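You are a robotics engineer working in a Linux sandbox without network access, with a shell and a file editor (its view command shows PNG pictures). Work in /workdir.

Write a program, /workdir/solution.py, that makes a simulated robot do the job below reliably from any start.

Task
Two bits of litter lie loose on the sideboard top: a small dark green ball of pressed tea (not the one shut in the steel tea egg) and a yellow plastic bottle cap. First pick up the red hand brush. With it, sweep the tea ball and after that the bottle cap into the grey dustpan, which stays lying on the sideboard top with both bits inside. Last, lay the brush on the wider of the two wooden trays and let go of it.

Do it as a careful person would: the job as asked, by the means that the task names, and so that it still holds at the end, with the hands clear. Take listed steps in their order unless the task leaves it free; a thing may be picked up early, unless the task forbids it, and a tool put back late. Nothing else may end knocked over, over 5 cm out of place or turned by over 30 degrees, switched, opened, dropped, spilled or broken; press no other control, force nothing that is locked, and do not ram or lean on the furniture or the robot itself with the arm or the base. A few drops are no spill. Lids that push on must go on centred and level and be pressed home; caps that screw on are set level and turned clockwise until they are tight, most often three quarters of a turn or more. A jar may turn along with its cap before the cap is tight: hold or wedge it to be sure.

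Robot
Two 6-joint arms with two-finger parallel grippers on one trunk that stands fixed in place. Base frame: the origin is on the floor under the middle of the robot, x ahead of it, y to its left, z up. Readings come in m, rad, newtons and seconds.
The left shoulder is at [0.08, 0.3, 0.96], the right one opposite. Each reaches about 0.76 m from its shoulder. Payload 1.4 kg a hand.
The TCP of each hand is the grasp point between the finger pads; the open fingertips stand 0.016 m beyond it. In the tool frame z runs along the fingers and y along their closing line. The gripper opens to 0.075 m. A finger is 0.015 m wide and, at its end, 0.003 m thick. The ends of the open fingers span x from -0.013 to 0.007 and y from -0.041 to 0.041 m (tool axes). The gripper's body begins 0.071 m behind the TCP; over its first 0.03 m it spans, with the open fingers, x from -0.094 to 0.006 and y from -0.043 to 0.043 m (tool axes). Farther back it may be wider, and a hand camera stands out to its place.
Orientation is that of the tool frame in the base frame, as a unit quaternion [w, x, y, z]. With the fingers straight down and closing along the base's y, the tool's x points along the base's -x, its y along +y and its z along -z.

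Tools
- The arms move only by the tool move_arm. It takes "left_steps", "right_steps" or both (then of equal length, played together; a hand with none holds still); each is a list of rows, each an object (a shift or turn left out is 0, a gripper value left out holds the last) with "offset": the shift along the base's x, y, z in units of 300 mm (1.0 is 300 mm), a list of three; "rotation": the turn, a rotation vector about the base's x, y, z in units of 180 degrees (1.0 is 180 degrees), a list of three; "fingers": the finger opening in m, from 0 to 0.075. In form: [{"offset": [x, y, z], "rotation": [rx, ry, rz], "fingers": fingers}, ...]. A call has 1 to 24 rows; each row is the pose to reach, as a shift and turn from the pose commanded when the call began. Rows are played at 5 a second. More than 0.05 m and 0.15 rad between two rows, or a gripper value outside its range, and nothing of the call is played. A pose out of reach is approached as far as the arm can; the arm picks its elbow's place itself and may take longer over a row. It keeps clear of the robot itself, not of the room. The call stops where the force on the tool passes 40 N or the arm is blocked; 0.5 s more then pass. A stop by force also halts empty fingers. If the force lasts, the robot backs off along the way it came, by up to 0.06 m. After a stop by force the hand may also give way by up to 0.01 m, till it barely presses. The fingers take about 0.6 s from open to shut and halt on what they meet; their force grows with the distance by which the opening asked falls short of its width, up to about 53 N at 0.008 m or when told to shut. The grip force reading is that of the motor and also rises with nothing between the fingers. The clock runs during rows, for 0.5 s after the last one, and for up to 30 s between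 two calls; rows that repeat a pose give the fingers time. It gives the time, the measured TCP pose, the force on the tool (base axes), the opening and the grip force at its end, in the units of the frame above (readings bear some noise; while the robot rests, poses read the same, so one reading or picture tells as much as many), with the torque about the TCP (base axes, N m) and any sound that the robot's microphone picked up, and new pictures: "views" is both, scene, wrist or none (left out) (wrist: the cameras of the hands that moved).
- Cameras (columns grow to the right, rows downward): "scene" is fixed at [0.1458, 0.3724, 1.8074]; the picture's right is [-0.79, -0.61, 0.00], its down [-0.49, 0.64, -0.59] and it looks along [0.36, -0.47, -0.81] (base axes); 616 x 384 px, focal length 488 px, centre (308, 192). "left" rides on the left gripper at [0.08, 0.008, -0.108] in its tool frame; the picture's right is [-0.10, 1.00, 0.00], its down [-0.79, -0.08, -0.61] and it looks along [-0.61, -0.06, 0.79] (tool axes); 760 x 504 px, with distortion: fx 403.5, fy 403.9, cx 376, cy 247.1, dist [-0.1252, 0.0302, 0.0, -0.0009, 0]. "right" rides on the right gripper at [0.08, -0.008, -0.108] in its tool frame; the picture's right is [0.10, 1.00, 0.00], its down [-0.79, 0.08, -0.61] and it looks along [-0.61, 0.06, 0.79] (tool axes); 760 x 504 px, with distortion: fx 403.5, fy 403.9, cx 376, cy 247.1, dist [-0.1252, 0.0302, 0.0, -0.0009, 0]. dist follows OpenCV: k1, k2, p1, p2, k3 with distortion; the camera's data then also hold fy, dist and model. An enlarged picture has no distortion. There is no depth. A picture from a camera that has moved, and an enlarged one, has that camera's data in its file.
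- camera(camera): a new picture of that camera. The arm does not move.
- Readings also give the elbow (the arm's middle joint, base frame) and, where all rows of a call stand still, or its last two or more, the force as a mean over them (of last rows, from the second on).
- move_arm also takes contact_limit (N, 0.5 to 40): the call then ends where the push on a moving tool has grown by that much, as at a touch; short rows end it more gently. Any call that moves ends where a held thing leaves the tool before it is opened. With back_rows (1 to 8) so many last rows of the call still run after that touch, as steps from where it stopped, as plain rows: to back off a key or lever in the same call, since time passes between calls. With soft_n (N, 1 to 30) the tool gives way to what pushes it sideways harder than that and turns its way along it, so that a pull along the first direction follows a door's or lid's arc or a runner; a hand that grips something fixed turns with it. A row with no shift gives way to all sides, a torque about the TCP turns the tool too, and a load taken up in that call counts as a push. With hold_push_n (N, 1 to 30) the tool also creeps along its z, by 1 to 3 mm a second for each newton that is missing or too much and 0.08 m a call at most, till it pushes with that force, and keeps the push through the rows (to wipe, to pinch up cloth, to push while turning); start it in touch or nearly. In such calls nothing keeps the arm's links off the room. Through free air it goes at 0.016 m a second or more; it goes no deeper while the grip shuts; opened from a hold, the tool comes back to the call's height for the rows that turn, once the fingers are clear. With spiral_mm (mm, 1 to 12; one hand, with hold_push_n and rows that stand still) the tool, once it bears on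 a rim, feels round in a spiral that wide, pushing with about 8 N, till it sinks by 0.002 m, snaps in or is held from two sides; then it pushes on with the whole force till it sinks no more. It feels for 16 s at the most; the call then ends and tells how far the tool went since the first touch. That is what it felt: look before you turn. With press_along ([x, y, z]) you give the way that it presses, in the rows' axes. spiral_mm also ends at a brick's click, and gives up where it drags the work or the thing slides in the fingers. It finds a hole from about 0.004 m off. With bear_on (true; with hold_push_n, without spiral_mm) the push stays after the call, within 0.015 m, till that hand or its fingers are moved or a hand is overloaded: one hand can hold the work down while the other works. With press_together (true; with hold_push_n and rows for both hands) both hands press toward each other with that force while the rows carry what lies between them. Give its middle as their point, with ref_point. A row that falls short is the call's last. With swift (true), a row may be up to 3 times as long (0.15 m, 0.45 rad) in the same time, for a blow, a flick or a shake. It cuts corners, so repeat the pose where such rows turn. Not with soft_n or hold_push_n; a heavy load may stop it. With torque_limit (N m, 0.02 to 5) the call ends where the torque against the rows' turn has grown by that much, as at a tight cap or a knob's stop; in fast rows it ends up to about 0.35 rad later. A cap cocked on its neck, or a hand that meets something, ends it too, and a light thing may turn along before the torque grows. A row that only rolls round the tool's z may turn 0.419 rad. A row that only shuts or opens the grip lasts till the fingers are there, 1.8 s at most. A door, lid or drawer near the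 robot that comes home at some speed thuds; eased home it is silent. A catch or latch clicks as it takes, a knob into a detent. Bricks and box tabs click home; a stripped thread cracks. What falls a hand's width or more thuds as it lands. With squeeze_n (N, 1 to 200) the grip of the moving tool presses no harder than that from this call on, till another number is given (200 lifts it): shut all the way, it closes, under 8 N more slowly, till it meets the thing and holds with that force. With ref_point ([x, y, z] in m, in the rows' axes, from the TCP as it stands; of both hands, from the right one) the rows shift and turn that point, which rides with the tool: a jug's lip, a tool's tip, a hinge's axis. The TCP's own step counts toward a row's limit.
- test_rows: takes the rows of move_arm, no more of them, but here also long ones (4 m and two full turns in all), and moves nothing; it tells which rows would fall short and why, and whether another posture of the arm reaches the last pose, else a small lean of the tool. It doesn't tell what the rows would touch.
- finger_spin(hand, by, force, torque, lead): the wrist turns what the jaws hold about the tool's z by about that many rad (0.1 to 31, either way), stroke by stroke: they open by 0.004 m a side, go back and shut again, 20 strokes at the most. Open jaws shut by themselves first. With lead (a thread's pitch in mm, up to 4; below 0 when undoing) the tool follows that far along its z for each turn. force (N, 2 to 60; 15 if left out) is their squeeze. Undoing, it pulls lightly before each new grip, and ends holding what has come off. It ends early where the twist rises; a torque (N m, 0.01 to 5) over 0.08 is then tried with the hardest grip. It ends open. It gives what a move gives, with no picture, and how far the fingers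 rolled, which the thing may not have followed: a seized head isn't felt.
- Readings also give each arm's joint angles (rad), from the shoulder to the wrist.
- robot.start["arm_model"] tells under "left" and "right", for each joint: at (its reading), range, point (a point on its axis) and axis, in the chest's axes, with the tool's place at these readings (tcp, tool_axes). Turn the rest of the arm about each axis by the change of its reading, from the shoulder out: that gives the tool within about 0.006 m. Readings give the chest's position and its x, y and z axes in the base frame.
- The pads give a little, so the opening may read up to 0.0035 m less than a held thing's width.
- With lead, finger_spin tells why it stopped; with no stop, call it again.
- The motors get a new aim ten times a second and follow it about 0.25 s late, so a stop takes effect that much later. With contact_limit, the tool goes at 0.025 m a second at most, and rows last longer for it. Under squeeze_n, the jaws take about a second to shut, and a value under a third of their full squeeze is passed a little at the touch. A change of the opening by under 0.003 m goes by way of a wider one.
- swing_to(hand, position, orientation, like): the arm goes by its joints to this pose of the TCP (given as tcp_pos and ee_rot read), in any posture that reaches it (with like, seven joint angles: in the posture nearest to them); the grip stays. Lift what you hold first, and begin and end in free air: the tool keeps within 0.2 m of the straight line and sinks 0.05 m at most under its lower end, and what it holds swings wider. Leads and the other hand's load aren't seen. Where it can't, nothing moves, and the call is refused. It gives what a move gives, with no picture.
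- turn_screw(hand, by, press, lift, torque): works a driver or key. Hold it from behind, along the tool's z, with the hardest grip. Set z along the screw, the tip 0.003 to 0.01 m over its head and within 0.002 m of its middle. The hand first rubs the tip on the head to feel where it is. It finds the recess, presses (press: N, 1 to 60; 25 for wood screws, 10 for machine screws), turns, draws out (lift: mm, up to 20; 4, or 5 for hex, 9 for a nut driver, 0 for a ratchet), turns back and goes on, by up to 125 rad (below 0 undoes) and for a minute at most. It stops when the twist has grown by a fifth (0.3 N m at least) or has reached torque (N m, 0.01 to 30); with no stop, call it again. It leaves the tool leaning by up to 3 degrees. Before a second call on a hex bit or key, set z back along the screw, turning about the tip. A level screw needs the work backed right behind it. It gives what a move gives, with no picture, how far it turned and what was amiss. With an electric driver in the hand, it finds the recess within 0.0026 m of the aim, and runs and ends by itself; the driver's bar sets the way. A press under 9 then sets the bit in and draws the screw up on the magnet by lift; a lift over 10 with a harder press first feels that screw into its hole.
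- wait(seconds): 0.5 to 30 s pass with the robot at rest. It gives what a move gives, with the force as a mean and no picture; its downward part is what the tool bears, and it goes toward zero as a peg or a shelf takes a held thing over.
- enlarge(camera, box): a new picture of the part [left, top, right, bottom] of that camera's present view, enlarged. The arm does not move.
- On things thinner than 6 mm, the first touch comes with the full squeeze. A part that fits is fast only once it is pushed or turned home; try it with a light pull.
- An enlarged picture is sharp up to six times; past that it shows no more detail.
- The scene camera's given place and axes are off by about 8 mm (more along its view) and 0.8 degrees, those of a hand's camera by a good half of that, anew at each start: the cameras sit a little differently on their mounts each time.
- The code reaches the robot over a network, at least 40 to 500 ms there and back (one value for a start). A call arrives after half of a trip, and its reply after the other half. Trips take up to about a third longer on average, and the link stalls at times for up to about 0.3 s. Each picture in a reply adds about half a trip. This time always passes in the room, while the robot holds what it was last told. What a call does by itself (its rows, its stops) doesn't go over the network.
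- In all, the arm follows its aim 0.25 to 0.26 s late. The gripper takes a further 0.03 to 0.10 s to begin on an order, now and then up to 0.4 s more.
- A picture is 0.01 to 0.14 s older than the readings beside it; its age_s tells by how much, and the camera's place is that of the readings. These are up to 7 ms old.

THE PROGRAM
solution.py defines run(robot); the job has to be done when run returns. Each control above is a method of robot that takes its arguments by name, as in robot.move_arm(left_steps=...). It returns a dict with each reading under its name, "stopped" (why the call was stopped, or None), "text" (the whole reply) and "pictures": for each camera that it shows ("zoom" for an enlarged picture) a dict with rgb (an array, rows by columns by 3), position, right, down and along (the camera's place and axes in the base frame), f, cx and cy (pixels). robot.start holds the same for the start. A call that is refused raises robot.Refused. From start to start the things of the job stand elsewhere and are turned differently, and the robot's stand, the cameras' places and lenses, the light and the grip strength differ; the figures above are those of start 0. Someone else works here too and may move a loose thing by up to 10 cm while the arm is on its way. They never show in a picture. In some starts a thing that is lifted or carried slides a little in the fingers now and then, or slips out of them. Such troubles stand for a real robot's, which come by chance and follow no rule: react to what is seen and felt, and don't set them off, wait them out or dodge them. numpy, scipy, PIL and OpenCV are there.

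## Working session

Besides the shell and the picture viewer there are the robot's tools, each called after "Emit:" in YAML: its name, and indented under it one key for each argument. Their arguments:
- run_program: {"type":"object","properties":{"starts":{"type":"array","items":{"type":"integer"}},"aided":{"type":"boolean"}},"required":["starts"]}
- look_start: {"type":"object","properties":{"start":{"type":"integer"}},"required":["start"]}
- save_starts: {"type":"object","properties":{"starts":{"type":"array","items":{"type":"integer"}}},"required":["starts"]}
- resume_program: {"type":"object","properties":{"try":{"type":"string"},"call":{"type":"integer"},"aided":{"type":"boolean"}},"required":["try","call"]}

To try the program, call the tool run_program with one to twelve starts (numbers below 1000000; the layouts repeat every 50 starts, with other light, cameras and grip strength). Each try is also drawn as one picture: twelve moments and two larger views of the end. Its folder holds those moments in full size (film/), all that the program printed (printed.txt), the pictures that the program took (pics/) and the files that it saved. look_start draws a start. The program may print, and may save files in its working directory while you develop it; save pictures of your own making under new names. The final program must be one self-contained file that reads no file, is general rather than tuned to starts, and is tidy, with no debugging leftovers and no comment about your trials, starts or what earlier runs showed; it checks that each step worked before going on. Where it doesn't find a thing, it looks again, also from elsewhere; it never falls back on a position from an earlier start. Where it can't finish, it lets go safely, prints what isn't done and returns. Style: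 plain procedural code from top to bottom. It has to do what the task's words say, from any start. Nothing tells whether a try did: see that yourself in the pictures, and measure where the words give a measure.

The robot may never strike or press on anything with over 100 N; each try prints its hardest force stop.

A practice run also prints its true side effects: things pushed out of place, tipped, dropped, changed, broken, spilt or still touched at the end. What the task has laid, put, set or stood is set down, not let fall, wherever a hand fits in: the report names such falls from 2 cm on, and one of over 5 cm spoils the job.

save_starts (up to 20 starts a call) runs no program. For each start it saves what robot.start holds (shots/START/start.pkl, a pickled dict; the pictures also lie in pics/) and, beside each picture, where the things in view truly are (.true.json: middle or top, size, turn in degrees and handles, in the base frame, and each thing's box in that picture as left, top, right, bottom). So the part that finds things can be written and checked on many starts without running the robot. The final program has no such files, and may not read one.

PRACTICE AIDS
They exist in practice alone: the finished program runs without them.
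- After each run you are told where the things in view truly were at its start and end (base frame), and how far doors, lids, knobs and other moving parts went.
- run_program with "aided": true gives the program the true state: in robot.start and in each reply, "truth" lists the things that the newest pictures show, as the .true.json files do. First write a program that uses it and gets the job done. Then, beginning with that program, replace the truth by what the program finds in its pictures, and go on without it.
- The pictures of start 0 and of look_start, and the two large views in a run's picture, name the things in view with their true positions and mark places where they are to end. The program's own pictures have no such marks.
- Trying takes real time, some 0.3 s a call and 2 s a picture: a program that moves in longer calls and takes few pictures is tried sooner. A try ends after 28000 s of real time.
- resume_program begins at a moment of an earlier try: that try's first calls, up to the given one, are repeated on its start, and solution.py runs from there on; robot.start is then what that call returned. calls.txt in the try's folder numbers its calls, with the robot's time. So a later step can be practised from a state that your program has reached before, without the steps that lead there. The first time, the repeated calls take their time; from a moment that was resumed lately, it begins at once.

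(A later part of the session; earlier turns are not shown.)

```bash
cd /workdir; cat src/d_motion.py src/e_survey.py src/f_plan.py
```

```text
# ---------------------------------------------------------------- moving

def joints_now(job, hand):
    return arm_joints(hand, read_pose(job["reply"], hand))


def tool_now(job, hand):
    joints = joints_now(job, hand)
    return true_tool(job["errors"], hand, joints + sag(hand, joints))


def joints_wanted(job, hand, tool):
    joints = joints_for(job["errors"], hand, tool)
    return within_limits(joints - sag(hand, joints))


def take_stock(job, hand):
    """Make the commanded pose a known one, by commanding the pose that the arm has."""
    joints = within_limits(joints_now(job, hand))
    tool = arm_frames(hand, joints)[-1]
    quaternion = np.roll(Rotation.from_matrix(tool[:3, :3]).as_quat(), 1)
    try:
        job["reply"] = job["robot"].swing_to(hand=hand, position=tool[:3, 3].tolist(), orientation=quaternion.tolist())
    except job["robot"].Refused as refusal:
        print("Going on from the readings:", refusal)
    job["command"][hand], job["aim"][hand] = joints, tool_now(job, hand)


def play(job, hand, commands, fingers=None, **options):
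    """Command a series of joint angles."""
    fine = [job["command"][hand]]
    for command in map(within_limits, commands):
        change = np.linalg.inv(arm_frames(hand, fine[-1])[-1]) @ arm_frames(hand, command)[-1]
        size = max(np.linalg.norm(change[:3, 3]) / 0.04, np.linalg.norm(turn_of(change)) / 0.12)
        count = int(size / 3.7 if "swift" in options else max(size, abs(command - fine[-1]).max() / 0.15))
        fine += list(np.linspace(fine[-1], command, count + 2)[1:])
    for first in range(1, len(fine), 24):
        start = arm_frames(hand, job["command"][hand])[-1]
        rows = []
        for command in fine[first:first + 24]:
            tool = arm_frames(hand, command)[-1]
            rows.append({"offset": ((tool[:3, 3] - start[:3, 3]) / 0.3).tolist(),
                         "rotation": (turn_of(tool @ np.linalg.inv(start)) / np.pi).tolist()})
        if fingers is not None:
            rows[0]["fingers"] = fingers
        reply = job["robot"].move_arm(**{hand + "_steps": rows}, **options)
        job["reply"], job["command"][hand] = reply, command
        if reply["stopped"] or "out of reach" in reply["text"]:
            take_stock(job, hand)
            raise Interrupted(reply["stopped"] or "a pose was out of reach")


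def follow(job, hand, tools, fingers=None, trim=0.0, **options):
    """Take the tool through true poses, leading the soft joints by their friction and their loads."""
    before, lag, commands = joints_wanted(job, hand, job["aim"][hand]), job["lag"][hand], []
    for tool in tools:
        joints = joints_wanted(job, hand, tool)
        lag = np.clip(lag + 4 * (joints - before), -FRICTION_LAG, FRICTION_LAG)
        load = sum(torques(arm_frames(hand, joints), point, force) for point, force in job["efforts"][hand])
        commands.append(joints + lag + load / STIFFNESS + trim)
        before = joints
    job["aim"][hand], job["lag"][hand] = tools[-1], lag
    play(job, hand, commands, fingers, **options)


def between(start, end, step, pivot=(0, 0, 0)):
    """Poses that ease from start to end, turning by yaw, lean and tilt while a point of the tool frame goes straight."""
    ends = []
    for tool in (start, end):
        yaw, lean, pitch = Rotation.from_matrix(tool[:3, :3]).as_euler("ZXY")
        ends.append(np.r_[apply(tool, pivot)[0], yaw, wrap(np.pi - pitch), lean])
    way = ends[1] - ends[0]
    count = int(max(np.linalg.norm(way[:3]), 0.3 * np.linalg.norm(way[3:])) / step)
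    shares = np.cumsum([0.5] + [1] * count + [0.5]) / (count + 1)
    return [hand_pose(values[:3], *values[3:]) @ pose(np.negative(pivot)) for values in ends[0] + np.outer(shares, way)]


def glide(job, hand, tool, step=0.03, fingers=None):
    follow(job, hand, between(job["aim"][hand], tool, step), fingers)


def hop(job, hand, tool, fingers=None):
    """Go to a pose, first rising to its height."""
    above = raised(job["aim"][hand], max(0, tool[2, 3] - job["aim"][hand][2, 3]))
    follow(job, hand, between(job["aim"][hand], above, 0.02) + between(above, tool, 0.03), fingers)


def rest(job, hand, rows=2, fingers=None, **options):
    play(job, hand, [job["command"][hand]] * rows, fingers, **options)


def calm(job, hand):
    """Hold still until the soft arm has stopped swaying."""
    for _ in range(4):
        before = tool_now(job, hand)
        rest(job, hand, 1)
        if np.linalg.norm((tool_now(job, hand) - before)[:3, 3]) < 0.002:
            return


def settle(job, hand):
    """Nudge the joints until their readings show the free tool at its aim."""
    wanted = joints_wanted(job, hand, job["aim"][hand])
    for _ in range(3):
        joints = joints_now(job, hand)
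        miss = np.linalg.inv(arm_frames(hand, wanted)[-1]) @ arm_frames(hand, joints)[-1]
        if np.linalg.norm(miss[:3, 3]) < 0.003 and np.linalg.norm(turn_of(miss)) < 0.015:
            return
        play(job, hand, [job["command"][hand] + wanted - joints] * 2)


def raised(tool, height):
    return pose([0, 0, height]) @ tool


def creep(job, hand, tools):
    """Go through poses one by one, making up at each for what the joints missed at the last."""
    trim = np.zeros(6)
    for tool in tools:
        trim = 0.85 * trim + 0.7 * (joints_wanted(job, hand, job["aim"][hand]) - joints_now(job, hand))
        DBG['trim']=trim
        follow(job, hand, [tool], trim=np.clip(trim, -3 / STIFFNESS, 3 / STIFFNESS))


# ---------------------------------------------------------------- looking

def photo(job, name, centre=None, radius=None):
    """A new view; the scene camera's can be enlarged to a circle on the top."""
    if centre is None:
        picture = job["robot"].camera(camera=name)["pictures"][name]
    else:
        angles = np.arange(12) * np.pi / 6
        ring = np.c_[centre[0] + radius * np.cos(angles), centre[1] + radius * np.sin(angles), [TOP, TOP + 0.06] * 6]
        size = np.array(job["scene"]["rgb"].shape[1::-1])
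        pixels = np.clip(project(job["scene"], job["scene"]["camera"], ring), 0, size)
        span = size * max(1 / 6, np.max(np.ptp(pixels, axis=0) / size))
        corner = np.clip((pixels.min(0) + pixels.max(0) - span) / 2, 0, size - span)
        box = np.r_[corner, corner + span].round().astype(int).tolist()
        picture = job["robot"].enlarge(camera=name, box=box)["pictures"]["zoom"]
    view = make_view(job["reply"], name, picture)
    view["camera"] = true_camera(job["errors"], view)
    if "teal" in job:
        add_colours(view, job["teal"][name])
    return view


def park(job, hand):
    hop(job, hand, hand_pose([0.2, 0.53 * SIDE[hand], TOP + 0.15], 0.95 * SIDE[hand]))


def calibrate(job):
    """Match the hands' pictures of the top to the scene camera's. Returns all the views taken."""
    for hand in SIDE:
        park(job, hand)
        take_stock(job, hand)
    job["scene"] = photo(job, "scene")
    views = [job["scene"]] + [photo(job, "scene", *circle) for circle in SCENE_CIRCLES]
    grid = top_grid(0.001)
    mosaic = np.zeros(grid.shape[:2], np.float32)
    for view in views:
        pattern = leaf_pattern(view, grid)
        mosaic = np.where(np.isnan(pattern), mosaic, pattern)
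    matches = []
    for hand in ("right", "left"):
        for x, y, height, *angles in LOOKOUTS[hand]:
            glide(job, hand, hand_pose([x, y, TOP + height], *angles))
            calm(job, hand)
            views.append(photo(job, hand))
            match = register(views[-1], grid, mosaic)
            if match:
                matches.append((views[-1], *match))
        park(job, hand)
    job["errors"] = fit_errors(job["errors"], job["scene"], matches)
    for view in views:
        view["camera"] = true_camera(job["errors"], view)
    job["teal"] = {name: teal_of([view for view in views if view["name"] == name]) for name in ("scene", *SIDE)}
    for view in views:
        add_colours(view, job["teal"][view["name"]])
    for hand in SIDE:
        job["aim"][hand] = tool_now(job, hand)
    return views[1:]


def spot(job, views, name, reach):
    """Note where the views show a thing, within reach of its last place; False if they do not."""
    last = job["places"].get(name, np.array([0.55, 0, 0]))
    if name in BIT_RADIUS:
        place = find_bit(views, name, last, reach, job["front edge"])
    elif name == "brush":
        brush = find_brush(views, last, reach)
        place = None if brush is None else place_of(brush)
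        job["brush"] = job.get("brush") if brush is None else brush
    elif name == "narrow tray" and name not in job["places"]:
        place = find_outline(views, name, job["places"]["wide tray"], 0.16, 0.7)
    else:
        place = find_outline(views, name, last, 0, reach)
    if place is not None:
        job["places"][name] = place
    return place is not None


def views_of(job, centre, radius):
    calm(job, "left")
    return [photo(job, "scene", centre, radius), photo(job, "left"), photo(job, "right")]


def look(job, *names):
    """Find things anew; for those that do not show, take the left hand elsewhere and look again."""
    for count, lookout in enumerate([None] + SECOND_LOOKOUTS):
        if lookout:
            x, y, yaw = lookout
            hop(job, "left", on_top([x, y, yaw], 0.08) @ (handle_grip(0, 0, 0.4) if job["grip"] is None else job["grip"]))
        middles = [apply(on_top(job["places"].get(name, (0.55, 0, 0))), [-0.14 * (name == "dustpan"), 0, 0])[0] for name in names]
        centre = np.mean(middles, axis=0)
        radius = max(np.linalg.norm(middle - centre) + (0.14 if name in BIT_RADIUS else 0.25) for name, middle in zip(names, middles))
        views = views_of(job, centre, radius + 0.04 * count)
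        names = [name for name in names if not spot(job, views, name, 0.15 * (count + 1) if name in job["places"] else 0.55)]
        if not names:
            return
    raise Trouble("cannot find the " + " or the ".join(names))


def survey(job):
    """Calibrate and find all the things of the job."""
    views = calibrate(job)
    job["front edge"] = find_front_edge(views)
    missing = [name for name in ("brush", "dustpan", "wide tray", *BIT_RADIUS) if not spot(job, views, name, 0.55)]
    if missing:
        look(job, *missing)
    spot(job, views, "narrow tray", 0.7)
    return True


# ---------------------------------------------------------------- planning

def search(cost, *ranges):
    """The lowest cost, and the values for it, within ranges (low, high); cost takes rows of values."""
    low, high = np.array(ranges, float).T
    random = np.random.default_rng(0)
    trials = random.uniform(low, high, (6000, len(low)))
    for spread in (0.2, 0.14, 0.1, 0.07, 0.05, 0.03, 0.02, 0.01, 0):
        costs = cost(trials)
        best = trials[np.argsort(costs)[:25]]
        trials = np.r_[best, np.repeat(best, 30, 0) + random.normal(0, spread, (750, len(low))) * (high - low)]
        trials = np.clip(trials, low, high)
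    return costs.min(), best[0]


def lack(value, wanted, least):
    """A cost that is 0 where a value is as great as wanted and 10 where it has fallen to the least."""
    return 10 * np.maximum(0, (wanted - value) / (wanted - least)) ** 2


def clearance(name, place, points):
    """For each set of points, how near it comes to a thing's footprint."""
    x, y = seen_from(place, points)
    return np.min([np.hypot(x - np.clip(x, x0, x1), y - np.clip(y, y0, y1)).min(-1) - radius
                   for x0, x1, y0, y1, radius in FOOTPRINTS[name]], 0)


def reach_cost(job, hand, tools):
    """The cost of nearing the joints' ends, for each series of tool poses."""
    return lack(joint_room(job["errors"], hand, tools).min(-1), 0.15, -0.05)


def in_pan(job, name, depth=INSIDE):
    (x,), (y,) = seen_from(job["places"]["dustpan"], job["places"][name])
    return depth < -x < PAN_DEPTH and abs(y) < PAN_HALF


def needs_flick(job, name):
    return name == "bottle cap" and not in_pan(job, name, -0.003)


def stroke_place(stroke, travel):
    """The brush's place when it has pushed a bit so far. A stroke is the bit's x and y, the brush's yaw,
    the x at which the brush touches the bit, and the length: to the brush's right, or below zero to its left."""
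    x, y, yaw, contact, length = np.transpose(stroke)
    ahead = np.sign(length) * (travel - PUSH_GAP)
    return np.stack(np.broadcast_arrays(x + ahead * np.sin(yaw) - contact * np.cos(yaw),
                                        y - ahead * np.cos(yaw) - contact * np.sin(yaw), yaw), -1)


def stroke_cost(job, strokes, others, pans):
    """The cost of strokes, given where the other loose bit and the dustpan lie for each."""
    contact, length = strokes[:, 3:].T
    brushes = on_top(stroke_place(strokes, np.linspace(-RUN_UP, abs(length), 13))).swapaxes(0, 1)
    bristles = apply(brushes, BRISTLES).reshape(len(strokes), -1, 3)
    cost = reach_cost(job, "left", brushes[:, ::4] @ job["grip"]) + 4 * abs(length)
    cost += lack(np.minimum(contact - BRISTLES[0, 0], BRISTLES[-1, 0] - contact), 0.045, 0.005)
    cost += lack(clearance("walls", pans, bristles), 0.028, 0.012)
    brush_and_hand = apply(brushes[:, ::12], [[-0.2, 0, 0], BRISTLES[-1]]).reshape(len(strokes), -1, 3)
    cost += lack(seen_from(pans, brush_and_hand)[0].min(1), -0.11, -0.14)
    for tray in TRAYS.keys() & job["places"].keys():
        cost += lack(clearance(tray, job["places"][tray], bristles), 0.022, 0.006)
    for name, points in others.items():
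        x, y = seen_from(strokes[:, :3], points[:, None])
        x, travel = x[:, 0] + contact, PUSH_GAP - np.sign(length) * y[:, 0]
        beside = np.maximum(BRISTLES[0, 0] - x, x - BRISTLES[-1, 0])
        beyond = np.maximum(-RUN_UP - travel, travel - abs(length)) - 0.006
        cost += lack(np.maximum(beside, beyond) - BIT_RADIUS[name], 0.032, 0.014)
    return cost


def pan_way(start, ends, count):
    """The dustpan's poses on its way to each end, turning about the middle of its floor."""
    middles = [place_of(on_top(place) @ pose([-PAN_DEPTH / 2, 0, 0])) for place in (start, ends)]
    return on_top(np.linspace(*middles, count, axis=-2)) @ pose([PAN_DEPTH / 2, 0, 0])


def slide_cost(job, pans, bits):
    """The cost of sliding the dustpan to each of these places, given where the loose bits lie for each."""
    now, home = job["places"]["dustpan"], job["pan home"]
    ways = pan_way(now, pans, 7)[:, 1:]
    rim = combinations(np.linspace(-PAN_DEPTH, 0, 5), [-PAN_HALF, PAN_HALF], [0])
    rims = apply(ways, rim).reshape(len(pans), -1, 3)
    at_home = apply(on_top(home), rim)
    shift = np.linalg.norm(apply(ways[:, -1] - on_top(home), [-PAN_HANDLE / 2, 0, 0])[:, 0], axis=1)
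    cost = reach_cost(job, "right", ways @ job["pinch"]) + 20 * shift + 2 * abs(wrap(pans[:, 2] - home[2]))
    cost += lack(rims[..., 0].min(1) - min(at_home[:, 0].min(), job["front edge"]), 0, -0.05)
    cost += lack(max(at_home[:, 0].max(), job["front edge"] + 0.35) - rims[..., 0].max(1), 0, -0.03)
    for tray in TRAYS.keys() & job["places"].keys():
        wanted = min(0.015, clearance(tray, job["places"][tray], apply(on_top(now), rim)))
        cost += lack(clearance(tray, job["places"][tray], rims), wanted, wanted - 0.02)
    for points in bits.values():
        wanted = np.minimum(0.05, clearance("dustpan", now, points[:, None]))
        cost += lack(clearance("dustpan", place_of(ways), points[:, None, None]).min(1), wanted, wanted - 0.02)
    return cost


def plan_stroke(job, name):
    """The bit to push next, the stroke, and the dustpan's place for it. The stroke takes the named bit
    into the dustpan; or, with None for that place, it moves one of the bits to make way for such a stroke."""
    now = job["places"]["dustpan"]
    loose = {bit: job["places"][bit][:2] for bit in BIT_RADIUS if bit == name or not in_pan(job, bit, PAN_LIP)}

    def strokes_of(values, moved):
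        pans, (yaw, contact, length, skew, last_contact, depth) = values[:, :3], values[:, 3:].T
        bits = {bit: np.tile(point, (len(values), 1)) for bit, point in loose.items()}
        first = np.c_[bits[moved], yaw, contact, length]
        bits[moved] = bits[moved] + np.c_[length * np.sin(yaw), -length * np.cos(yaw)]
        way_in = (seen_from(pans, bits[name][:, None])[0][:, 0] + depth) / np.cos(skew)
        return first, np.c_[bits[name], pans[:, 2] - np.pi / 2 + skew, last_contact, np.maximum(way_in, 0.01)], bits

    def cost(values, moved):
        pans, skew, depth = values[:, :3], values[:, 6], values[:, 8]
        first, last, bits = strokes_of(values, moved)
        total = stroke_cost(job, last, {bit: bits[bit] for bit in bits if bit != name}, pans)
        across = seen_from(pans, apply(on_top(stroke_place(last, last[:, 4])), BRISTLES))[1]
        total += lack(PAN_HALF - abs(across).max(1), 0.01, 0) + lack(depth, 0.11, INSIDE) + (skew / SKEW[name]) ** 2
        if needs_flick(job, name):
            total += lack(last[:, 4] - depth, FLICK, 0.8 * FLICK) + lack(-abs(last[:, 3] - BRISTLES[:, 0].mean()), 0, -0.045)
        for bit, points in bits.items():
            if not in_pan(job, bit, -0.03):
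                total += lack(seen_from(pans, points[:, None])[0][:, 0], 0.03, -0.01)
        if first[:, 4].any():
            total += stroke_cost(job, first, {bit: bits[bit] for bit in bits if bit != moved}, now)
            total += 2 if moved == name else 5
            total += lack(clearance("dustpan", now, bits[moved][:, None]), 0.045, 0.02)
            total += lack(bits[moved][:, 0] - job["front edge"], 0.1, 0.06)
            for tray in TRAYS.keys() & job["places"].keys():
                total += lack(clearance(tray, job["places"][tray], bits[moved][:, None]), 0.08, 0.03)
        return total + (0.5 + slide_cost(job, pans, bits) if (pans != now).any() else 0)

    x, y = loose[name]
    pan_ranges = [np.c_[now, now], [(x - 0.18, x + 0.15), (y - 0.28, y), PAN_YAWS]]
    first_ranges = [(name, [(0, 0)] * 3)] + [(bit, [(-2.2, 1.4), (0.01, 0.12), lengths])
                                             for bit in loose for lengths in ((0.03, 0.2), (-0.2, -0.03))]
    last_ranges = [(-SKEW[name], SKEW[name]), (0.01, 0.12), (INSIDE + 0.012, 0.11)]
    total, values, moved = min(((*search(lambda values: cost(values, moved), *pan, *first, *last_ranges), moved)
                                for pan in pan_ranges for moved, first in first_ranges), key=lambda plan: plan[0])
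    (first,), (last,), _ = strokes_of(values[None], moved)
    DBG['plan']=(total,values,first,last)
    return (moved, first, None) if first[4] else (name, last, values[:3])


def plan_facing(job):
    """The place to turn a dustpan to whose mouth faces away from the litter."""
    x, y, _ = job["places"]["dustpan"]
    loose = {bit: job["places"][bit][None, :2] for bit in BIT_RADIUS if not in_pan(job, bit, PAN_LIP)}
    return search(lambda pans: slide_cost(job, pans, loose), (x - 0.25, x + 0.25), (y - 0.2, y + 0.25), (1.25, 1.6))[1]


def handle_grip(x, yaw, tilt, roll=0.0):
    """The tool's pose, in the brush's frame, for a grip from above on the handle of a brush that has this roll."""
    axis = pose([x, 0, HANDLE_HEIGHT - 0.075 * (x + 0.07)], [-0.9 * roll, 0, 0])
    return axis @ hand_pose([0, 0, 0.003 if roll else -0.002], yaw, tilt)


def carried(place, roll=0.0):
    """The brush's pose while it is carried over a place: head up, in case it droops in the fingers."""
    return on_top(place, 0.057) @ pose(turn=[0, -0.15, 0]) @ pose(turn=[roll, 0, 0])


def plan_standing(job, grips):
    """A free place to stand the brush at, from which it can be taken for sweeping, and the best grip to get it there."""
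    brush = job["brush"]
    starts = np.array([brush, carried(place_of(brush), job["roll"])])

    def cost(places, grip):
        ends, upright_ends = (np.stack([on_top(places), carried(places, roll)], 1) for roll in (job["roll"], 0))
        axis = apply(ends[:, 0], np.linspace([-0.14, 0, 0], [0.14, 0, 0], 15))
        twists = [joints_for(job["errors"], "left", end @ grip)[..., 5] for end in (brush, ends[:, 0])]
        total = 10 * np.linalg.norm(places[:, :2] - brush[:2, 3], axis=1) + abs(twists[1] - twists[0])
        for tools in (starts @ grip, ends @ grip, upright_ends @ handle_grip(*SWEEP_GRIP)):
            total += reach_cost(job, "left", tools)
        total += lack(axis[:, 6:, 0].min(1) - job["front edge"], 0.06, 0.01)
        total += lack(max(0.3, brush[1, 3]) - axis[:, 6:, 1].max(1), 0, -0.03)
        for name in FOOTPRINTS.keys() & job["places"].keys():
            total += lack(clearance(name, job["places"][name], axis if name == "dustpan" else axis[:, 6:]), 0.045, 0.02)
        return total

    plans = [(*search(lambda places: cost(places, grip), (0.3, 0.65), (-0.1, 0.36), (-1.8, 1.3)), grip) for grip in grips]
    DBG['plan']=[p[0] for p in plans]
    return min(plans, key=lambda plan: plan[0])[1:]


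def plan_laying(job):
    """The place on the wide tray, as central and as much along it as the left hand can bring the brush."""
    tray = job["places"]["wide tray"]

    def cost(places):
        ends = np.stack([on_top(places, TRAY_FLOOR), carried(places)], 1)
        inward = -clearance("wide tray", tray, apply(ends[:, 0], [BRISTLES[0], BRISTLES[-1], [-0.142, 0, 0]])[:, :, None])
        return (2 * reach_cost(job, "left", ends @ job["grip"]) + lack(inward[:, :2].min(1), 0.03, 0.005)
                + lack(inward[:, 2], 0.01, -0.2) + 20 * np.linalg.norm(places[:, :2] - tray[:2], axis=1))

    return search(cost, (tray[0] - 0.15, tray[0] + 0.1), (tray[1] - 0.12, tray[1] + 0.12), (-2, 1.6))[1]


def plan_pinch(job):
    """The tool's pose, in the dustpan's frame, for a pinch on its back wall that leaves room to turn it."""
    pan, cap = job["places"]["dustpan"], job["places"]["bottle cap"]
    poses = np.r_[[on_top(pan, 0.04)], pan_way(pan, np.array([cap[0], min(cap[1] - 0.07, 0), 1.25]), 4)]
    if in_pan(job, "bottle cap", 0):
        poses = poses[:2]
    pinches = [hand_pose([-PAN_DEPTH, y, PAN_HEIGHT - 0.01], -np.pi / 2, tilt) for y in (0.06, 0.085, -0.06) for tilt in (0.4, 0.6, 0.2)]
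    DBG['plan']=[reach_cost(job, "right", poses @ pinch) for pinch in pinches]
    return min(pinches, key=lambda pinch: reach_cost(job, "right", poses @ pinch))
```

```bash
cd /workdir; cat src/g_brush.py src/h_pan.py src/i_run.py; cat dbg2.py; cat dev/traced.py
```

```text
# ---------------------------------------------------------------- taking the brush and setting it down

def bear_brush(job, press=0.0):
    """Have the left arm allow for the brush's weight, and press its bristles down."""
    middle, bristles = apply(np.linalg.inv(job["grip"]), [[0.02, 0, 0.05], BRISTLES.mean(0)])
    job["efforts"]["left"] = [(middle, [0, 0, BRUSH_WEIGHT]), (bristles, [0, 0, -press])]


def brush_in_hand(job):
    return tool_now(job, "left") @ np.linalg.inv(job["grip"])


def move_brush(job, brush, step=0.03):
    pivot = apply(np.linalg.inv(job["grip"]), BRISTLES.mean(0))[0]
    follow(job, "left", between(job["aim"]["left"], brush @ job["grip"], step, pivot))


def lift_brush(job):
    bear_brush(job)
    move_brush(job, carried(place_of(job["aim"]["left"] @ np.linalg.inv(job["grip"])), job["roll"]), 0.012)
    settle(job, "left")


def hold_aside(job):
    """Hold the brush clear of the dustpan, where the hand's camera sees the wide tray."""
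    lift_brush(job)
    move_brush(job, carried((job["front edge"] + 0.08, 0.1, 0.3), job["roll"]))


def check_grip(job):
    """See how the brush sits in the fingers now. Returns the views."""
    views = views_of(job, apply(brush_in_hand(job), [0.03, 0, 0])[0], 0.2)
    tool, doubt = tool_now(job, "left"), np.array([0.0015, 0.0005, 0.0005, 0.003, 0.12, 0.003])
    brush, agreeing = fit_brush(views, tool @ np.linalg.inv(job["seat"]), doubt, job["seat"][:3, 3], (0, 0.1, 0.2, 0.3))
    DBG['agree']=agreeing
    if job["reply"]["left_width"] < 0.012 or agreeing < 60:
        raise Interrupted("the brush is not in the hand as it was")
    job["grip"], job["brush"], job["places"]["brush"] = np.linalg.inv(brush) @ tool, brush, place_of(brush)
    job["sweeping"] &= np.linalg.norm(turn_of(np.linalg.inv(job["seat"]) @ job["grip"])) < 0.16
    return views


def grasp_brush(job, grip):
    """Close on the handle and lift; False if a look from just above shows that the brush has moved."""
    brush, ends = job["brush"], [[-0.1, 0, 0], [0.1, 0, 0]]
    hop(job, "left", raised(brush @ grip, 0.08), fingers=0.075)
    glide(job, "left", raised(brush @ grip, 0.045), 0.015)
    if not spot(job, views_of(job, brush[:2, 3], 0.25), "brush", 0.15) or abs(apply(job["brush"] - brush, ends)).max() > 0.02:
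        return False
    glide(job, "left", job["brush"] @ grip, 0.008, fingers=0.06)
    settle(job, "left")
    rest(job, "left", 5, fingers=0.0)
    if not 0.015 < job["reply"]["left_width"] < 0.03:
        raise Interrupted("the fingers missed the handle")
    tool, doubt = tool_now(job, "left"), np.array([0.003, 0.002, 0.003, 0.005, 0.01, 0.005])
    brush, _ = fit_brush(views_of(job, brush[:2, 3], 0.2), tool @ np.linalg.inv(grip), doubt, grip[:3, 3])
    job["grip"] = job["seat"] = np.linalg.inv(brush) @ tool
    lift_brush(job)
    check_grip(job)
    return True


def let_go(job, hand):
    """Open a hand and take it up."""
    job["efforts"][hand] = []
    rest(job, hand, 4, fingers=0.06 if hand == "left" else 0.035)
    job["grip" if hand == "left" else "pinch"] = None
    glide(job, hand, raised(job["aim"][hand], max(TOP + 0.135 - job["aim"][hand][2, 3], 0)), 0.012)


def stand_brush(job, place, height):
    """Set the brush on its bristles and let go of it."""
    move_brush(job, on_top(place, height + 0.012), 0.012)
    settle(job, "left")
    job["efforts"]["left"] = []
    move_brush(job, on_top(place, height), 0.004)
    let_go(job, "left")


def stand_aside(job):
    """Stand the brush on a free part of the top."""
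    views = views_of(job, job["places"]["brush"], 0.4)
    for name in ("wide tray", *BIT_RADIUS):
        spot(job, views, name, 0.15)
    place = plan_standing(job, [job["grip"]])[0]
    move_brush(job, carried(place, job["roll"]))
    check_grip(job)
    stand_brush(job, place, 0)


def take_brush(job):
    """Get the brush into the sweeping grip. If it has fallen or is out of reach for that, stand it anew with another."""
    if job["grip"] is None:
        look(job, "brush")
        job["roll"] = FALLEN_ROLL * round(job["brush"][2, 1])
        room = joint_room(job["errors"], "left", raised(job["brush"], 0.03) @ handle_grip(*SWEEP_GRIP))
        job["sweeping"] = room > 0 and not job["roll"]
        grips = [handle_grip(-0.055, yaw, tilt, job["roll"]) for yaw in (0, np.pi) for tilt in (0, 0.3, -0.3, 0.45)]
        if not grasp_brush(job, handle_grip(*SWEEP_GRIP) if job["sweeping"] else plan_standing(job, grips)[1]):
            return False
    if not job["sweeping"]:
        stand_aside(job)
    return job["sweeping"]


def lay_brush(job):
    """Stand the brush on the wide tray; True once it is seen there."""
    if job.pop("laid", False):
        look(job, "brush", "wide tray")
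        head = apply(job["brush"], BRISTLES + [0, 0, 0.04])
        if clearance("wide tray", job["places"]["wide tray"], head[:, None]).max() < 0.005:
            return True
    if not take_brush(job):
        return False
    hold_aside(job)
    look(job, "wide tray")
    tray, place = job["places"]["wide tray"], plan_laying(job)
    move_brush(job, carried(place))
    spot(job, check_grip(job), "wide tray", 0.15)
    if np.linalg.norm((job["places"]["wide tray"] - tray)[:2]) < 0.02:
        stand_brush(job, place, TRAY_FLOOR)
        job["laid"] = True
        hop(job, "left", hand_pose([0.42, 0.25, TOP + 0.17], 0, 0.5))
    return False


# ---------------------------------------------------------------- steadying the dustpan

def press_pan(job, force):
    middle = apply(np.linalg.inv(job["pinch"]), [-PAN_DEPTH / 2, 0, 0])
    job["efforts"]["right"] = [(middle, [0, 0, -force])]
    follow(job, "right", [job["aim"]["right"]] * 2)


def pinch_pan(job):
    """Pinch the dustpan's back wall; False if looks on the way show that it has moved."""
    def has_moved():
        before = on_top(job["places"]["dustpan"])
        look(job, "dustpan")
        return abs(apply(on_top(job["places"]["dustpan"]) - before, [pinch[:3, 3], [0, 0, 0]])).max() > 0.02

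    look(job, "dustpan")
    pan, pinch = job["places"]["dustpan"], plan_pinch(job)
    hop(job, "right", on_top(pan, 0.1) @ pinch, fingers=0.045)
    glide(job, "right", on_top(pan, 0.045) @ pinch, 0.015)
    if has_moved():
        return False
    pan = job["places"]["dustpan"]
    glide(job, "right", on_top(pan, 0.035) @ pinch, 0.01)
    glide(job, "right", on_top(pan) @ pinch, 0.008)
    settle(job, "right")
    rest(job, "right", 5, fingers=0.0)
    if not 0.001 < job["reply"]["right_width"] < 0.008 or has_moved():
        let_go(job, "right")
        return False
    job["pinch"] = pinch
    job.setdefault("pan home", pan)
    press_pan(job, 3)
    return True


def slide_pan(job, pan):
    way = pan - job["places"]["dustpan"]
    press_pan(job, 1)
    follow(job, "right", pan_way(job["places"]["dustpan"], pan, 3 + int(np.linalg.norm(way * [100, 100, 25]))) @ job["pinch"])
    settle(job, "right")
    job["places"]["dustpan"] = place_of(tool_now(job, "right") @ np.linalg.inv(job["pinch"]))
    press_pan(job, 3)


def leave_pan(job):
    """Slide the dustpan back to where it lay and let go; True once it is seen there."""
    if job["pinch"] is None:
        look(job, "dustpan")
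        if np.linalg.norm((job["places"]["dustpan"] - job.get("pan home", job["places"]["dustpan"])) * [1, 1, 0.17]) < 0.03:
            return True
        if not pinch_pan(job):
            return False
    if job["grip"] is not None:
        hold_aside(job)
    slide_pan(job, job["pan home"])
    press_pan(job, 0)
    let_go(job, "right")
    return False


# ---------------------------------------------------------------- sweeping

def push(job, stroke, flick):
    """Bring the bristles down till they bear on the top, take them along a stroke and lift them off."""
    def tool_at(travel, height):
        place = stroke_place(stroke, travel)
        (x,), (y,) = seen_from(job["places"]["dustpan"], apply(on_top(place), contact))
        return on_top(place, height + np.interp(-x, *PAN_FLOOR) * (abs(y) < PAN_HALF)) @ job["grip"]

    def creep_on(start, end):
        job["aim"]["left"] = tool_at(start, floor)
        creep(job, "left", [tool_at(travel, floor) for travel in np.linspace(start, end, 2 + int(abs(end - start) / 0.009))[1:]])

    contact, length, travel = [stroke[3], 0, 0], abs(stroke[4]), -RUN_UP
    glide(job, "left", tool_at(travel, 0.015), 0.012)
    settle(job, "left")
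    bear_brush(job, 0.7)
    glide(job, "left", tool_at(travel, 0), 0.005)
    floor = np.clip(apply(brush_in_hand(job) - job["aim"]["left"] @ np.linalg.inv(job["grip"]), contact)[0, 2], -0.01, 0.008)
    DBG['floor']=floor
    if flick:
        start = max(seen_from(job["places"]["dustpan"], stroke)[0][0] - FLICK, 0) + 0.006
        creep_on(travel, start)
        follow(job, "left", [tool_at((start + length) / 2, floor), tool_at(length, floor)], swift=True)
        travel = min(PUSH_GAP - seen_from(stroke[:3], apply(brush_in_hand(job), contact))[1][0], length)
        DBG['flick']=(start,travel,length)
    creep_on(travel, length)
    bear_brush(job)
    glide(job, "left", tool_at(length - 0.015, floor + 0.005), 0.008)
    lift_brush(job)


def make_stroke(job, name, stroke, flick):
    """Push a bit and draw the brush back from it, unless a look from just above shows that the bit has moved."""
    move_brush(job, carried(stroke_place(stroke, -RUN_UP)))
    settle(job, "left")
    spot(job, check_grip(job), name, 0.15)
    if np.linalg.norm(job["places"][name][:2] - stroke[:2]) < 0.015 and job["sweeping"]:
        push(job, stroke, flick)
        job["places"][name] = place_of(on_top(stroke[:3]) @ pose([0, -stroke[4], 0]))
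        move_brush(job, carried(stroke_place(stroke, max(abs(stroke[4]) - 0.13, 0))))


def sweep_in(job, name):
    """Make the next move toward getting a bit into the dustpan; True once it is seen there."""
    if not take_brush(job) or (job["pinch"] is None and not pinch_pan(job)):
        return False
    look(job, *BIT_RADIUS)
    if in_pan(job, name):
        return True
    if not PAN_YAWS[0] - 0.1 < job["places"]["dustpan"][2] < PAN_YAWS[1] + 0.1:
        hold_aside(job)
        slide_pan(job, plan_facing(job))
    moved, stroke, pan = plan_stroke(job, name)
    if pan is not None and (pan != job["places"]["dustpan"]).any():
        slide_pan(job, pan)
    make_stroke(job, moved, stroke, pan is not None and needs_flick(job, name))
    return False


# ---------------------------------------------------------------- the job

def recover(job):
    """After a move was stopped, get both hands back into free air."""
    if job["grip"] is None or job["reply"]["left_width"] < 0.012:
        let_go(job, "left")
    else:
        lift_brush(job)
    let_go(job, "right")


def see_through(job, work, step, *arguments):
    """Repeat a step until it finds its work done; False if it cannot get there."""
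    stopped = False
    for _ in range(18):
        try:
            if stopped:
                recover(job)
            stopped = False
            if step(job, *arguments):
                job["done"].add(work)
                return True
        except (Interrupted, job["robot"].Refused) as why:
            print("Stopped:", why)
            stopped = True
        except Trouble as why:
            print("Giving up:", why)
            break
    print(f"Could not {work}.")
    return False


def check_litter(job):
    """Strike from the work done any bit that is no longer in the dustpan."""
    if job["grip"] is None:
        park(job, "left")
    look(job, "dustpan", *BIT_RADIUS)
    job["done"] -= {"sweep in the " + name for name in BIT_RADIUS if not in_pan(job, name, PAN_LIP + 0.01)}
    return True


def free_hands(job):
    recover(job)
    if job["grip"] is not None:
        stand_aside(job)
    return True


def new_job(robot):
    job = {"robot": robot, "reply": robot.start, "errors": np.zeros(len(ERRORS)), "places": {}, "done": set(),
           "grip": None, "pinch": None, "sweeping": False, "roll": 0.0,
           "lag": {hand: np.zeros(6) for hand in SIDE}, "efforts": {hand: [] for hand in SIDE}}
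    job["command"] = {hand: joints_now(job, hand) for hand in SIDE}
    job["aim"] = {hand: tool_now(job, hand) for hand in SIDE}
    return job


def run(robot):
    job = new_job(robot)
    beginning = [("find the things", survey), ("pick up the brush", take_brush)]
    sweeping = [("sweep in the " + name, sweep_in, name) for name in BIT_RADIUS]
    tidying = [("leave the dustpan where it lay", leave_pan), ("lay the brush on the wide tray", lay_brush),
               ("check the litter", check_litter)]
    if all(see_through(job, *step) for step in beginning):
        for _ in range(2):
            for step in sweeping:
                if not see_through(job, *step):
                    break
            for step in tidying:
                job["done"].discard(step[0])
                see_through(job, *step)
            if all(work in job["done"] for work, *_ in sweeping):
                break
    undone = [work for work, *_ in beginning + sweeping + tidying if work not in job["done"]]
    if undone:
        see_through(job, "let go of everything", free_hands)
    print(f"Not done: {'; '.join(undone)}." if undone else "Done.")
"""dev wrapper: traces the steps, with the truth if there is one"""
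import sys,pickle,time; sys.path.insert(0,'/workdir')
import core
from core import *
np.set_printoptions(suppress=True,precision=0,linewidth=200)
NM={'tea ball':'pressed tea nugget','bottle cap':'lid','brush':'hand brush','dustpan':'dustpan','wide tray':'wide wooden tray'}
S={'T':{},'n':0,'depth':0,'t':0}
def truth(name):
    t=S['T'][NM[name]]; p=np.r_[t['centre'][:2],np.radians(t['yaw'])]
    if name=='dustpan': p[:2]+=0.1715*np.array([np.cos(p[2]),np.sin(p[2])])
    return p
def f(p): return '(%d %d %d)'%tuple(np.round([p[0]*1e3,p[1]*1e3,np.degrees(wrap(p[2]))]))
class Spy:
    def __init__(s,r): s.r=r; s.start=r.start; s.Refused=r.Refused
    def __getattr__(s,k):
        def call(**a):
            S['n']+=1; rep=getattr(s.r,k)(**a)
            S['T'].update({t['name']:t for t in rep.get('truth') or []}); S['t']=rep.get('time',S['t'])
            if rep.get('stopped') or 'out of reach' in rep['text'] or rep.get('sound'): say('!!',k,rep.get('stopped'),rep.get('sound'),rep['text'][:160].replace('\n',' '))
            return rep
        return call
def say(*a):
    with open('trace.txt','a') as o: print('%3d'%S['n']+' '*S['depth'],*a,file=o)
def gripstr(g):
    yaw,lean,p=Rotation.from_matrix(g[:3,:3]).as_euler('ZXY'); return '%s y%d t%d l%d'%(g[:3,3]*1e3,*np.degrees([yaw,wrap(np.pi-p),lean]).round())
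def wrapf(name,before=None,after=None):
    fn=getattr(core,name)
    def g(job,*a,**k):
        if before: before(job,*a,**k)
        S['depth']+=1
        try: r=fn(job,*a,**k)
        finally: S['depth']-=1
        if after: after(job,r,*a,**k)
        return r
    setattr(core,name,g)
def save(job): pickle.dump({k:v for k,v in job.items() if k!='robot'},open('j%d.pkl'%S['n'],'wb'))
def step(name):
    def b(job,*a): say(name.upper(),*a); save(job)
    wrapf(name,b)
def spotted(job,r,views,name,reach):
    s='%s %s'%(name,f(job['places'][name]) if r else 'NOT SEEN')+' s%s'%(np.array(DBG['s'])*100).round()
    if NM.get(name) in S['T']:
        t=S['T'][NM[name]]; s+=' err %s'%f((job['places'][name]-truth(name))*[1,1,name not in BIT_RADIUS]) if r else ' true %s'%f(truth(name))
        s+=' tilt%d f%d'%(t['tilt'],round(t['foot_top_z'][0]*1e3-850))
    if name in BIT_RADIUS and r and 'dustpan' in job['places']: s+=' pan %s'%(np.ravel(seen_from(job['places']['dustpan'],job['places'][name]))*1e3)
    say(s)
def checked(job,r):
    pickle.dump(([{k:v[k] for k in('name','rgb','mount','dist','lens','joints','camera') if k in v} for v in r],{k:v for k,v in job.items() if k not in('robot','scene')},S['before'],S['T']),open('g%d.pkl'%S['n'],'wb'))
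    s='grip %s w%.1f agree %d h%d'%(gripstr(job['grip']),job['reply']['left_width']*1e3,DBG['agree'],apply(job['brush'],BRISTLES)[:,2].min()*1e3-850)
    if 'hand brush' in S['T']:
        t=S['T']['hand brush']; s+=' true f%d t%d err %s'%(round(t['foot_top_z'][0]*1e3-850),t['tilt'],(apply(job['brush'],[0,0,.039])[0]-t['centre'])*1e3)
        if job['pinch'] is not None: s+=' panerr '+f(job['places']['dustpan']-truth('dustpan'))
    say(s)
def watch(job,hand,tools):
    def gen():
        out=''
        for p in tools:
            yield p
            if S['bit']!='bottle cap' or not S['T']: continue
            pt=[S['stroke'][3],0,0]; A=apply(p@np.linalg.inv(job['grip']),pt); d=seen_from(job['places']['dustpan'],A)[0][0]
            if -0.06<d<0.05 and S['stroke'][4]>0 and S['final']:
                v=photo(job,'scene',A[0],0.09); B=apply(brush_in_hand(job),pt); P=truth('dustpan'); T=S['T']; b=T['hand brush']
                out+='\n      aim %3d %2d est %3d %2d true %3d f%2d t%2d z%d cap %3d t%d'%(d*1e3,A[0,2]*1e3-850,seen_from(job['places']['dustpan'],B)[0][0]*1e3,B[0,2]*1e3-850,seen_from(P,apply(on_top(truth('brush')),pt))[0][0]*1e3,round(b['foot_top_z'][0]*1e3-850),b['tilt'],round(b['centre'][2]*1e3-889),seen_from(P,truth('bottle cap'))[0][0]*1e3,T['lid']['tilt'])
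        if out: say('lip',out)
    S['creep'](job,hand,gen())
WATCH=False
def install():
    if WATCH: S['creep']=core.creep; core.creep=watch
    wrapf('plan_stroke',after=lambda j,r,n:S.update(bit=r[0],stroke=r[1],final=r[2] is not None))
    for n in('survey','sweep_in','leave_pan','lay_brush'): step(n)
    wrapf('push',after=lambda j,r,s,fl:say('pushed floor %d'%(DBG['floor']*1e3),'flick %s'%(np.array(DBG['flick'])*1e3) if fl else ''))
    wrapf('spot',after=spotted); wrapf('check_grip',lambda j:S.update(before=j['grip']),checked)
    wrapf('grasp_brush',lambda j,g:(say('grasp',gripstr(g)),save(j))); wrapf('stand_brush',lambda j,p,h:(say('stand',f(p)),save(j)))
    wrapf('pinch_pan',after=lambda j,r:say('pinched',r,'w%.1f'%(j['reply']['right_width']*1e3),gripstr(j['pinch']) if r else ''))
    wrapf('plan_stroke',after=lambda j,r,n:say('plan %.0f'%DBG['plan'][0],r[0],f(r[1]),r[1][3:]*1e3,'pan',r[2] is not None and f(r[2])))
def run(robot):
    install(); t=time.process_time(); core.run(Spy(robot)); say('time %d cpu %d'%(S['t'],time.process_time()-t))
def load(robot,f):
    job=pickle.load(open('/workdir/runs/'+f+'.pkl','rb')); job['robot']=Spy(robot); S['n']=int(f.split('/j')[1]); install(); return job
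import sys; sys.path.insert(0,'/workdir')
from dbg2 import run
```

```bash
cd /workdir; cp dev/drop.py solution.py; cat solution.py
```

```text
import sys; sys.path.insert(0,'/workdir')
from dbg2 import *
def run(robot):
    job=load(robot,'040_start1008/j143'); job['reply']=robot.move_arm(left_steps=[{'offset':[0,0,0]}]); job['roll']=0
    for place,roll in (((.5,.1,-.2),0),((.5,.1,-.2),.35),((.5,.1,-.2),-.35),((.45,.13,-1.3),.35),((.45,.13,-1.3),-.35)):
        core.move_brush(job,carried(place,roll)); rest(job,'left',8,fingers=.05); job['grip']=None; say('DROP',place,roll)
        recover(job)
        if not see_through(job,'pick up',core.take_brush): break
```

Emit:
resume_program:
  try: "040_start1008"
  call: 143
  aided: true

```text
start 1008: the program ran to its end; ended at 558 s after 239 calls; force stops 0; side effects: none; picture: runs/042_start1008/film.png
truly, at the start (base frame, m): hand brush middle [0.388, 0.14, 0.889], turned -85.0 degrees; pressed tea nugget middle [0.662, -0.006, 0.859], turned 129.0 degrees; dustpan middle [0.59, -0.258, 0.882], turned 90.0 degrees; lid middle [0.52, -0.02, 0.856], turned -90.0 degrees; wide wooden tray middle [0.593, 0.307, 0.859], turned 8.0 degrees; middle left sideboard drawer middle [0.537, -0.289, 0.715], slid to 0.0 (shut 0.0, open 0.32); far left sideboard drawer middle [0.537, 0.194, 0.715], slid to 0.0 (shut 0.0, open 0.32); narrow wooden tray middle [0.802, -0.107, 0.859], turned -105.0 degrees
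truly, at the end (base frame, m): hand brush middle [0.494, 0.052, 0.88], turned -27.0 degrees; pressed tea nugget middle [0.61, -0.195, 0.863], turned 170.0 degrees; dustpan middle [0.585, -0.257, 0.882], turned 84.0 degrees; lid middle [0.52, -0.02, 0.856], turned -90.0 degrees; wide wooden tray middle [0.593, 0.307, 0.859], turned 8.0 degrees; narrow wooden tray middle [0.802, -0.107, 0.859], turned -105.0 degrees; torn wrapper scrap middle [0.809, -0.045, 0.86], its own corners [[0.812, -0.057, 0.858], [0.793, -0.049, 0.858], [0.805, -0.042, 0.861], [0.822, -0.032, 0.858]], 100% lying open; glass middle [0.898, -0.324, 0.893], turned -90.0 degrees; empty tea wrapper middle [0.829, -0.081, 0.862], its own corners [[0.799, -0.069, 0.858], [0.806, -0.12, 0.862], [0.875, -0.102, 0.87], [0.859, -0.038, 0.861]], 100% lying open
truly, parts that move: middle left sideboard drawer slides from 0 (shut) to 320 (open) mm: 0 at the start, 0 to 0 on the way, 0 at the end; far left sideboard drawer slides from 0 (shut) to 320 (open) mm: 0 at the start, 0 to 0 on the way, 0 at the end
Stopped: the fingers missed the handle
Stopped: the fingers missed the handle
Stopped: the fingers missed the handle
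Could not pick up.
```

```bash
cd /workdir; cat runs/042_start1008/trace.txt | cut -c1-200; ls runs/042_start1008/pics | wc -l
```

```text
145 DROP (0.5, 0.1, -0.2) 0
153 brush (546 90 -9) s[66. 13.  0.] err (0 -3 -1) tilt0 f0
153 grasp [-75.   0.  61.] y0 t37 l0
159  brush (545 91 -9) s[68. 32.  0.] err (-1 -2 -1) tilt0 f0
172  grip [-77.  -1.  60.] y0 t37 l0 w21.6 agree 171 h56 true f36 t9 err [ 1. -3.  0.]
174 DROP (0.5, 0.1, -0.2) 0.35
182 brush (464 -12 153) s[48.  0. 20.] err (-24 -55 178) tilt177 f-17
182 grasp [-55.   3.  62.] y180 t26 l80
188  brush (461 0 151) s[32.  0.  0.] err (-27 -43 176) tilt177 f-17
198 brush (539 102 -30) s[33.  0.  0.] err (45 50 -3) tilt177 f-17
198 grasp [-55.   3.  62.] y0 t17 l-80
204  brush (520 43 -25) s[34. 31. -0.] err (26 -9 2) tilt177 f-17
208 brush (520 43 -25) s[41. 29. -1.] err (26 -9 2) tilt177 f-17
208 grasp [-75.   0.  61.] y0 t37 l0
214  brush (525 51 -29) s[54.  0. 12.] err (31 -1 -2) tilt177 f-17
224 brush (522 46 -28) s[56.  9.  0.] err (28 -6 -1) tilt177 f-17
224 grasp [-75.   0.  61.] y0 t37 l0
230  brush (531 99 -30) s[53. 15.  0.] err (37 47 -3) tilt177 f-17
234 brush (531 99 -30) s[59. 13.  0.] err (37 47 -3) tilt177 f-17
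234 grasp [-55.   3.  62.] y0 t17 l-80
240  brush (515 44 -25) s[29. 30.  0.] err (21 -8 2) tilt177 f-17
244 brush (468 -3 -23) s[43. 32.  0.] err (-26 -55 4) tilt177 f-17
244 grasp [-55.  -3.  62.] y0 t17 l80
250  brush (525 104 158) s[54. 32.  0.] err (31 52 -175) tilt177 f-17
254 brush (524 105 158) s[59. 32.  0.] err (30 53 -175) tilt177 f-17
254 grasp [-55.  -3.  62.] y180 t26 l-80
260  brush NOT SEEN s[33.  0.  0.] true (494 52 -27) tilt177 f-17
264 brush NOT SEEN s[35.  0.  0.] true (494 52 -27) tilt177 f-17
269 brush (474 4 154) s[52. 27.  0.] err (-20 -48 -179) tilt177 f-17
269 grasp [-55.   3.  62.] y180 t26 l80
275  brush (473 -6 -28) s[29.  0.  0.] err (-21 -58 -1) tilt177 f-17
279 brush (473 -6 -28) s[29.  0.  0.] err (-21 -58 -1) tilt177 f-17
279 grasp [-55.  -3.  62.] y0 t17 l80
285  brush (476 -2 152) s[52. 39.  0.] err (-18 -54 179) tilt177 f-17
289 brush (475 -2 152) s[52. 41.  0.] err (-19 -54 179) tilt177 f-17
289 grasp [-55.   3.  62.] y180 t26 l80
295  brush (538 56 151) s[40.  0. -0.] err (44 4 178) tilt177 f-17
299 brush (474 -6 -27) s[33.  0.  0.] err (-20 -58 0) tilt177 f-17
299 grasp [-55.  -3.  62.] y0 t17 l80
305  brush (480 -3 153) s[43. 29.  0.] err (-14 -55 180) tilt177 f-17
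309 brush (474 -1 152) s[43. 34.  0.] err (-20 -53 179) tilt177 f-17
309 grasp [-55.   3.  62.] y180 t26 l80
315  brush (538 56 151) s[37.  0.  0.] err (44 4 178) tilt177 f-17
319 brush (475 -6 -27) s[44.  0.  0.] err (-19 -58 0) tilt177 f-17
319 grasp [-55.  -3.  62.] y0 t17 l80
325  brush (479 -2 153) s[54. 41.  0.] err (-15 -54 180) tilt177 f-17
329 brush (519 47 -27) s[55. 42.  0.] err (25 -5 0) tilt177 f-17
329 grasp [-75.   0.  61.] y0 t37 l0
335  brush (531 99 -30) s[49. 13.  0.] err (37 47 -3) tilt177 f-17
339 brush (528 41 -26) s[56. 15.  0.] err (34 -11 1) tilt177 f-17
339 grasp [-75.   0.  61.] y0 t37 l0
345  brush (530 99 -30) s[58. 13.  0.] err (36 47 -3) tilt177 f-17
349 brush (530 99 -30) s[55. 13.  0.] err (36 47 -3) tilt177 f-17
349 grasp [-55.   3.  62.] y0 t17 l-80
355  brush (516 44 -25) s[42. 32.  0.] err (22 -8 2) tilt177 f-17
359 brush (515 44 -25) s[33. 28.  0.] err (21 -8 2) tilt177 f-17
359 grasp [-75.   0.  61.] y0 t37 l0
365  brush (526 41 -25) s[51. 16.  0.] err (32 -11 2) tilt177 f-17
375 brush (520 44 -25) s[59.  8.  0.] err (26 -8 2) tilt177 f-17
375 grasp [-75.   0.  61.] y0 t37 l0
381  brush (530 100 -30) s[53.  0. 12.] err (36 48 -3) tilt177 f-17
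248
```

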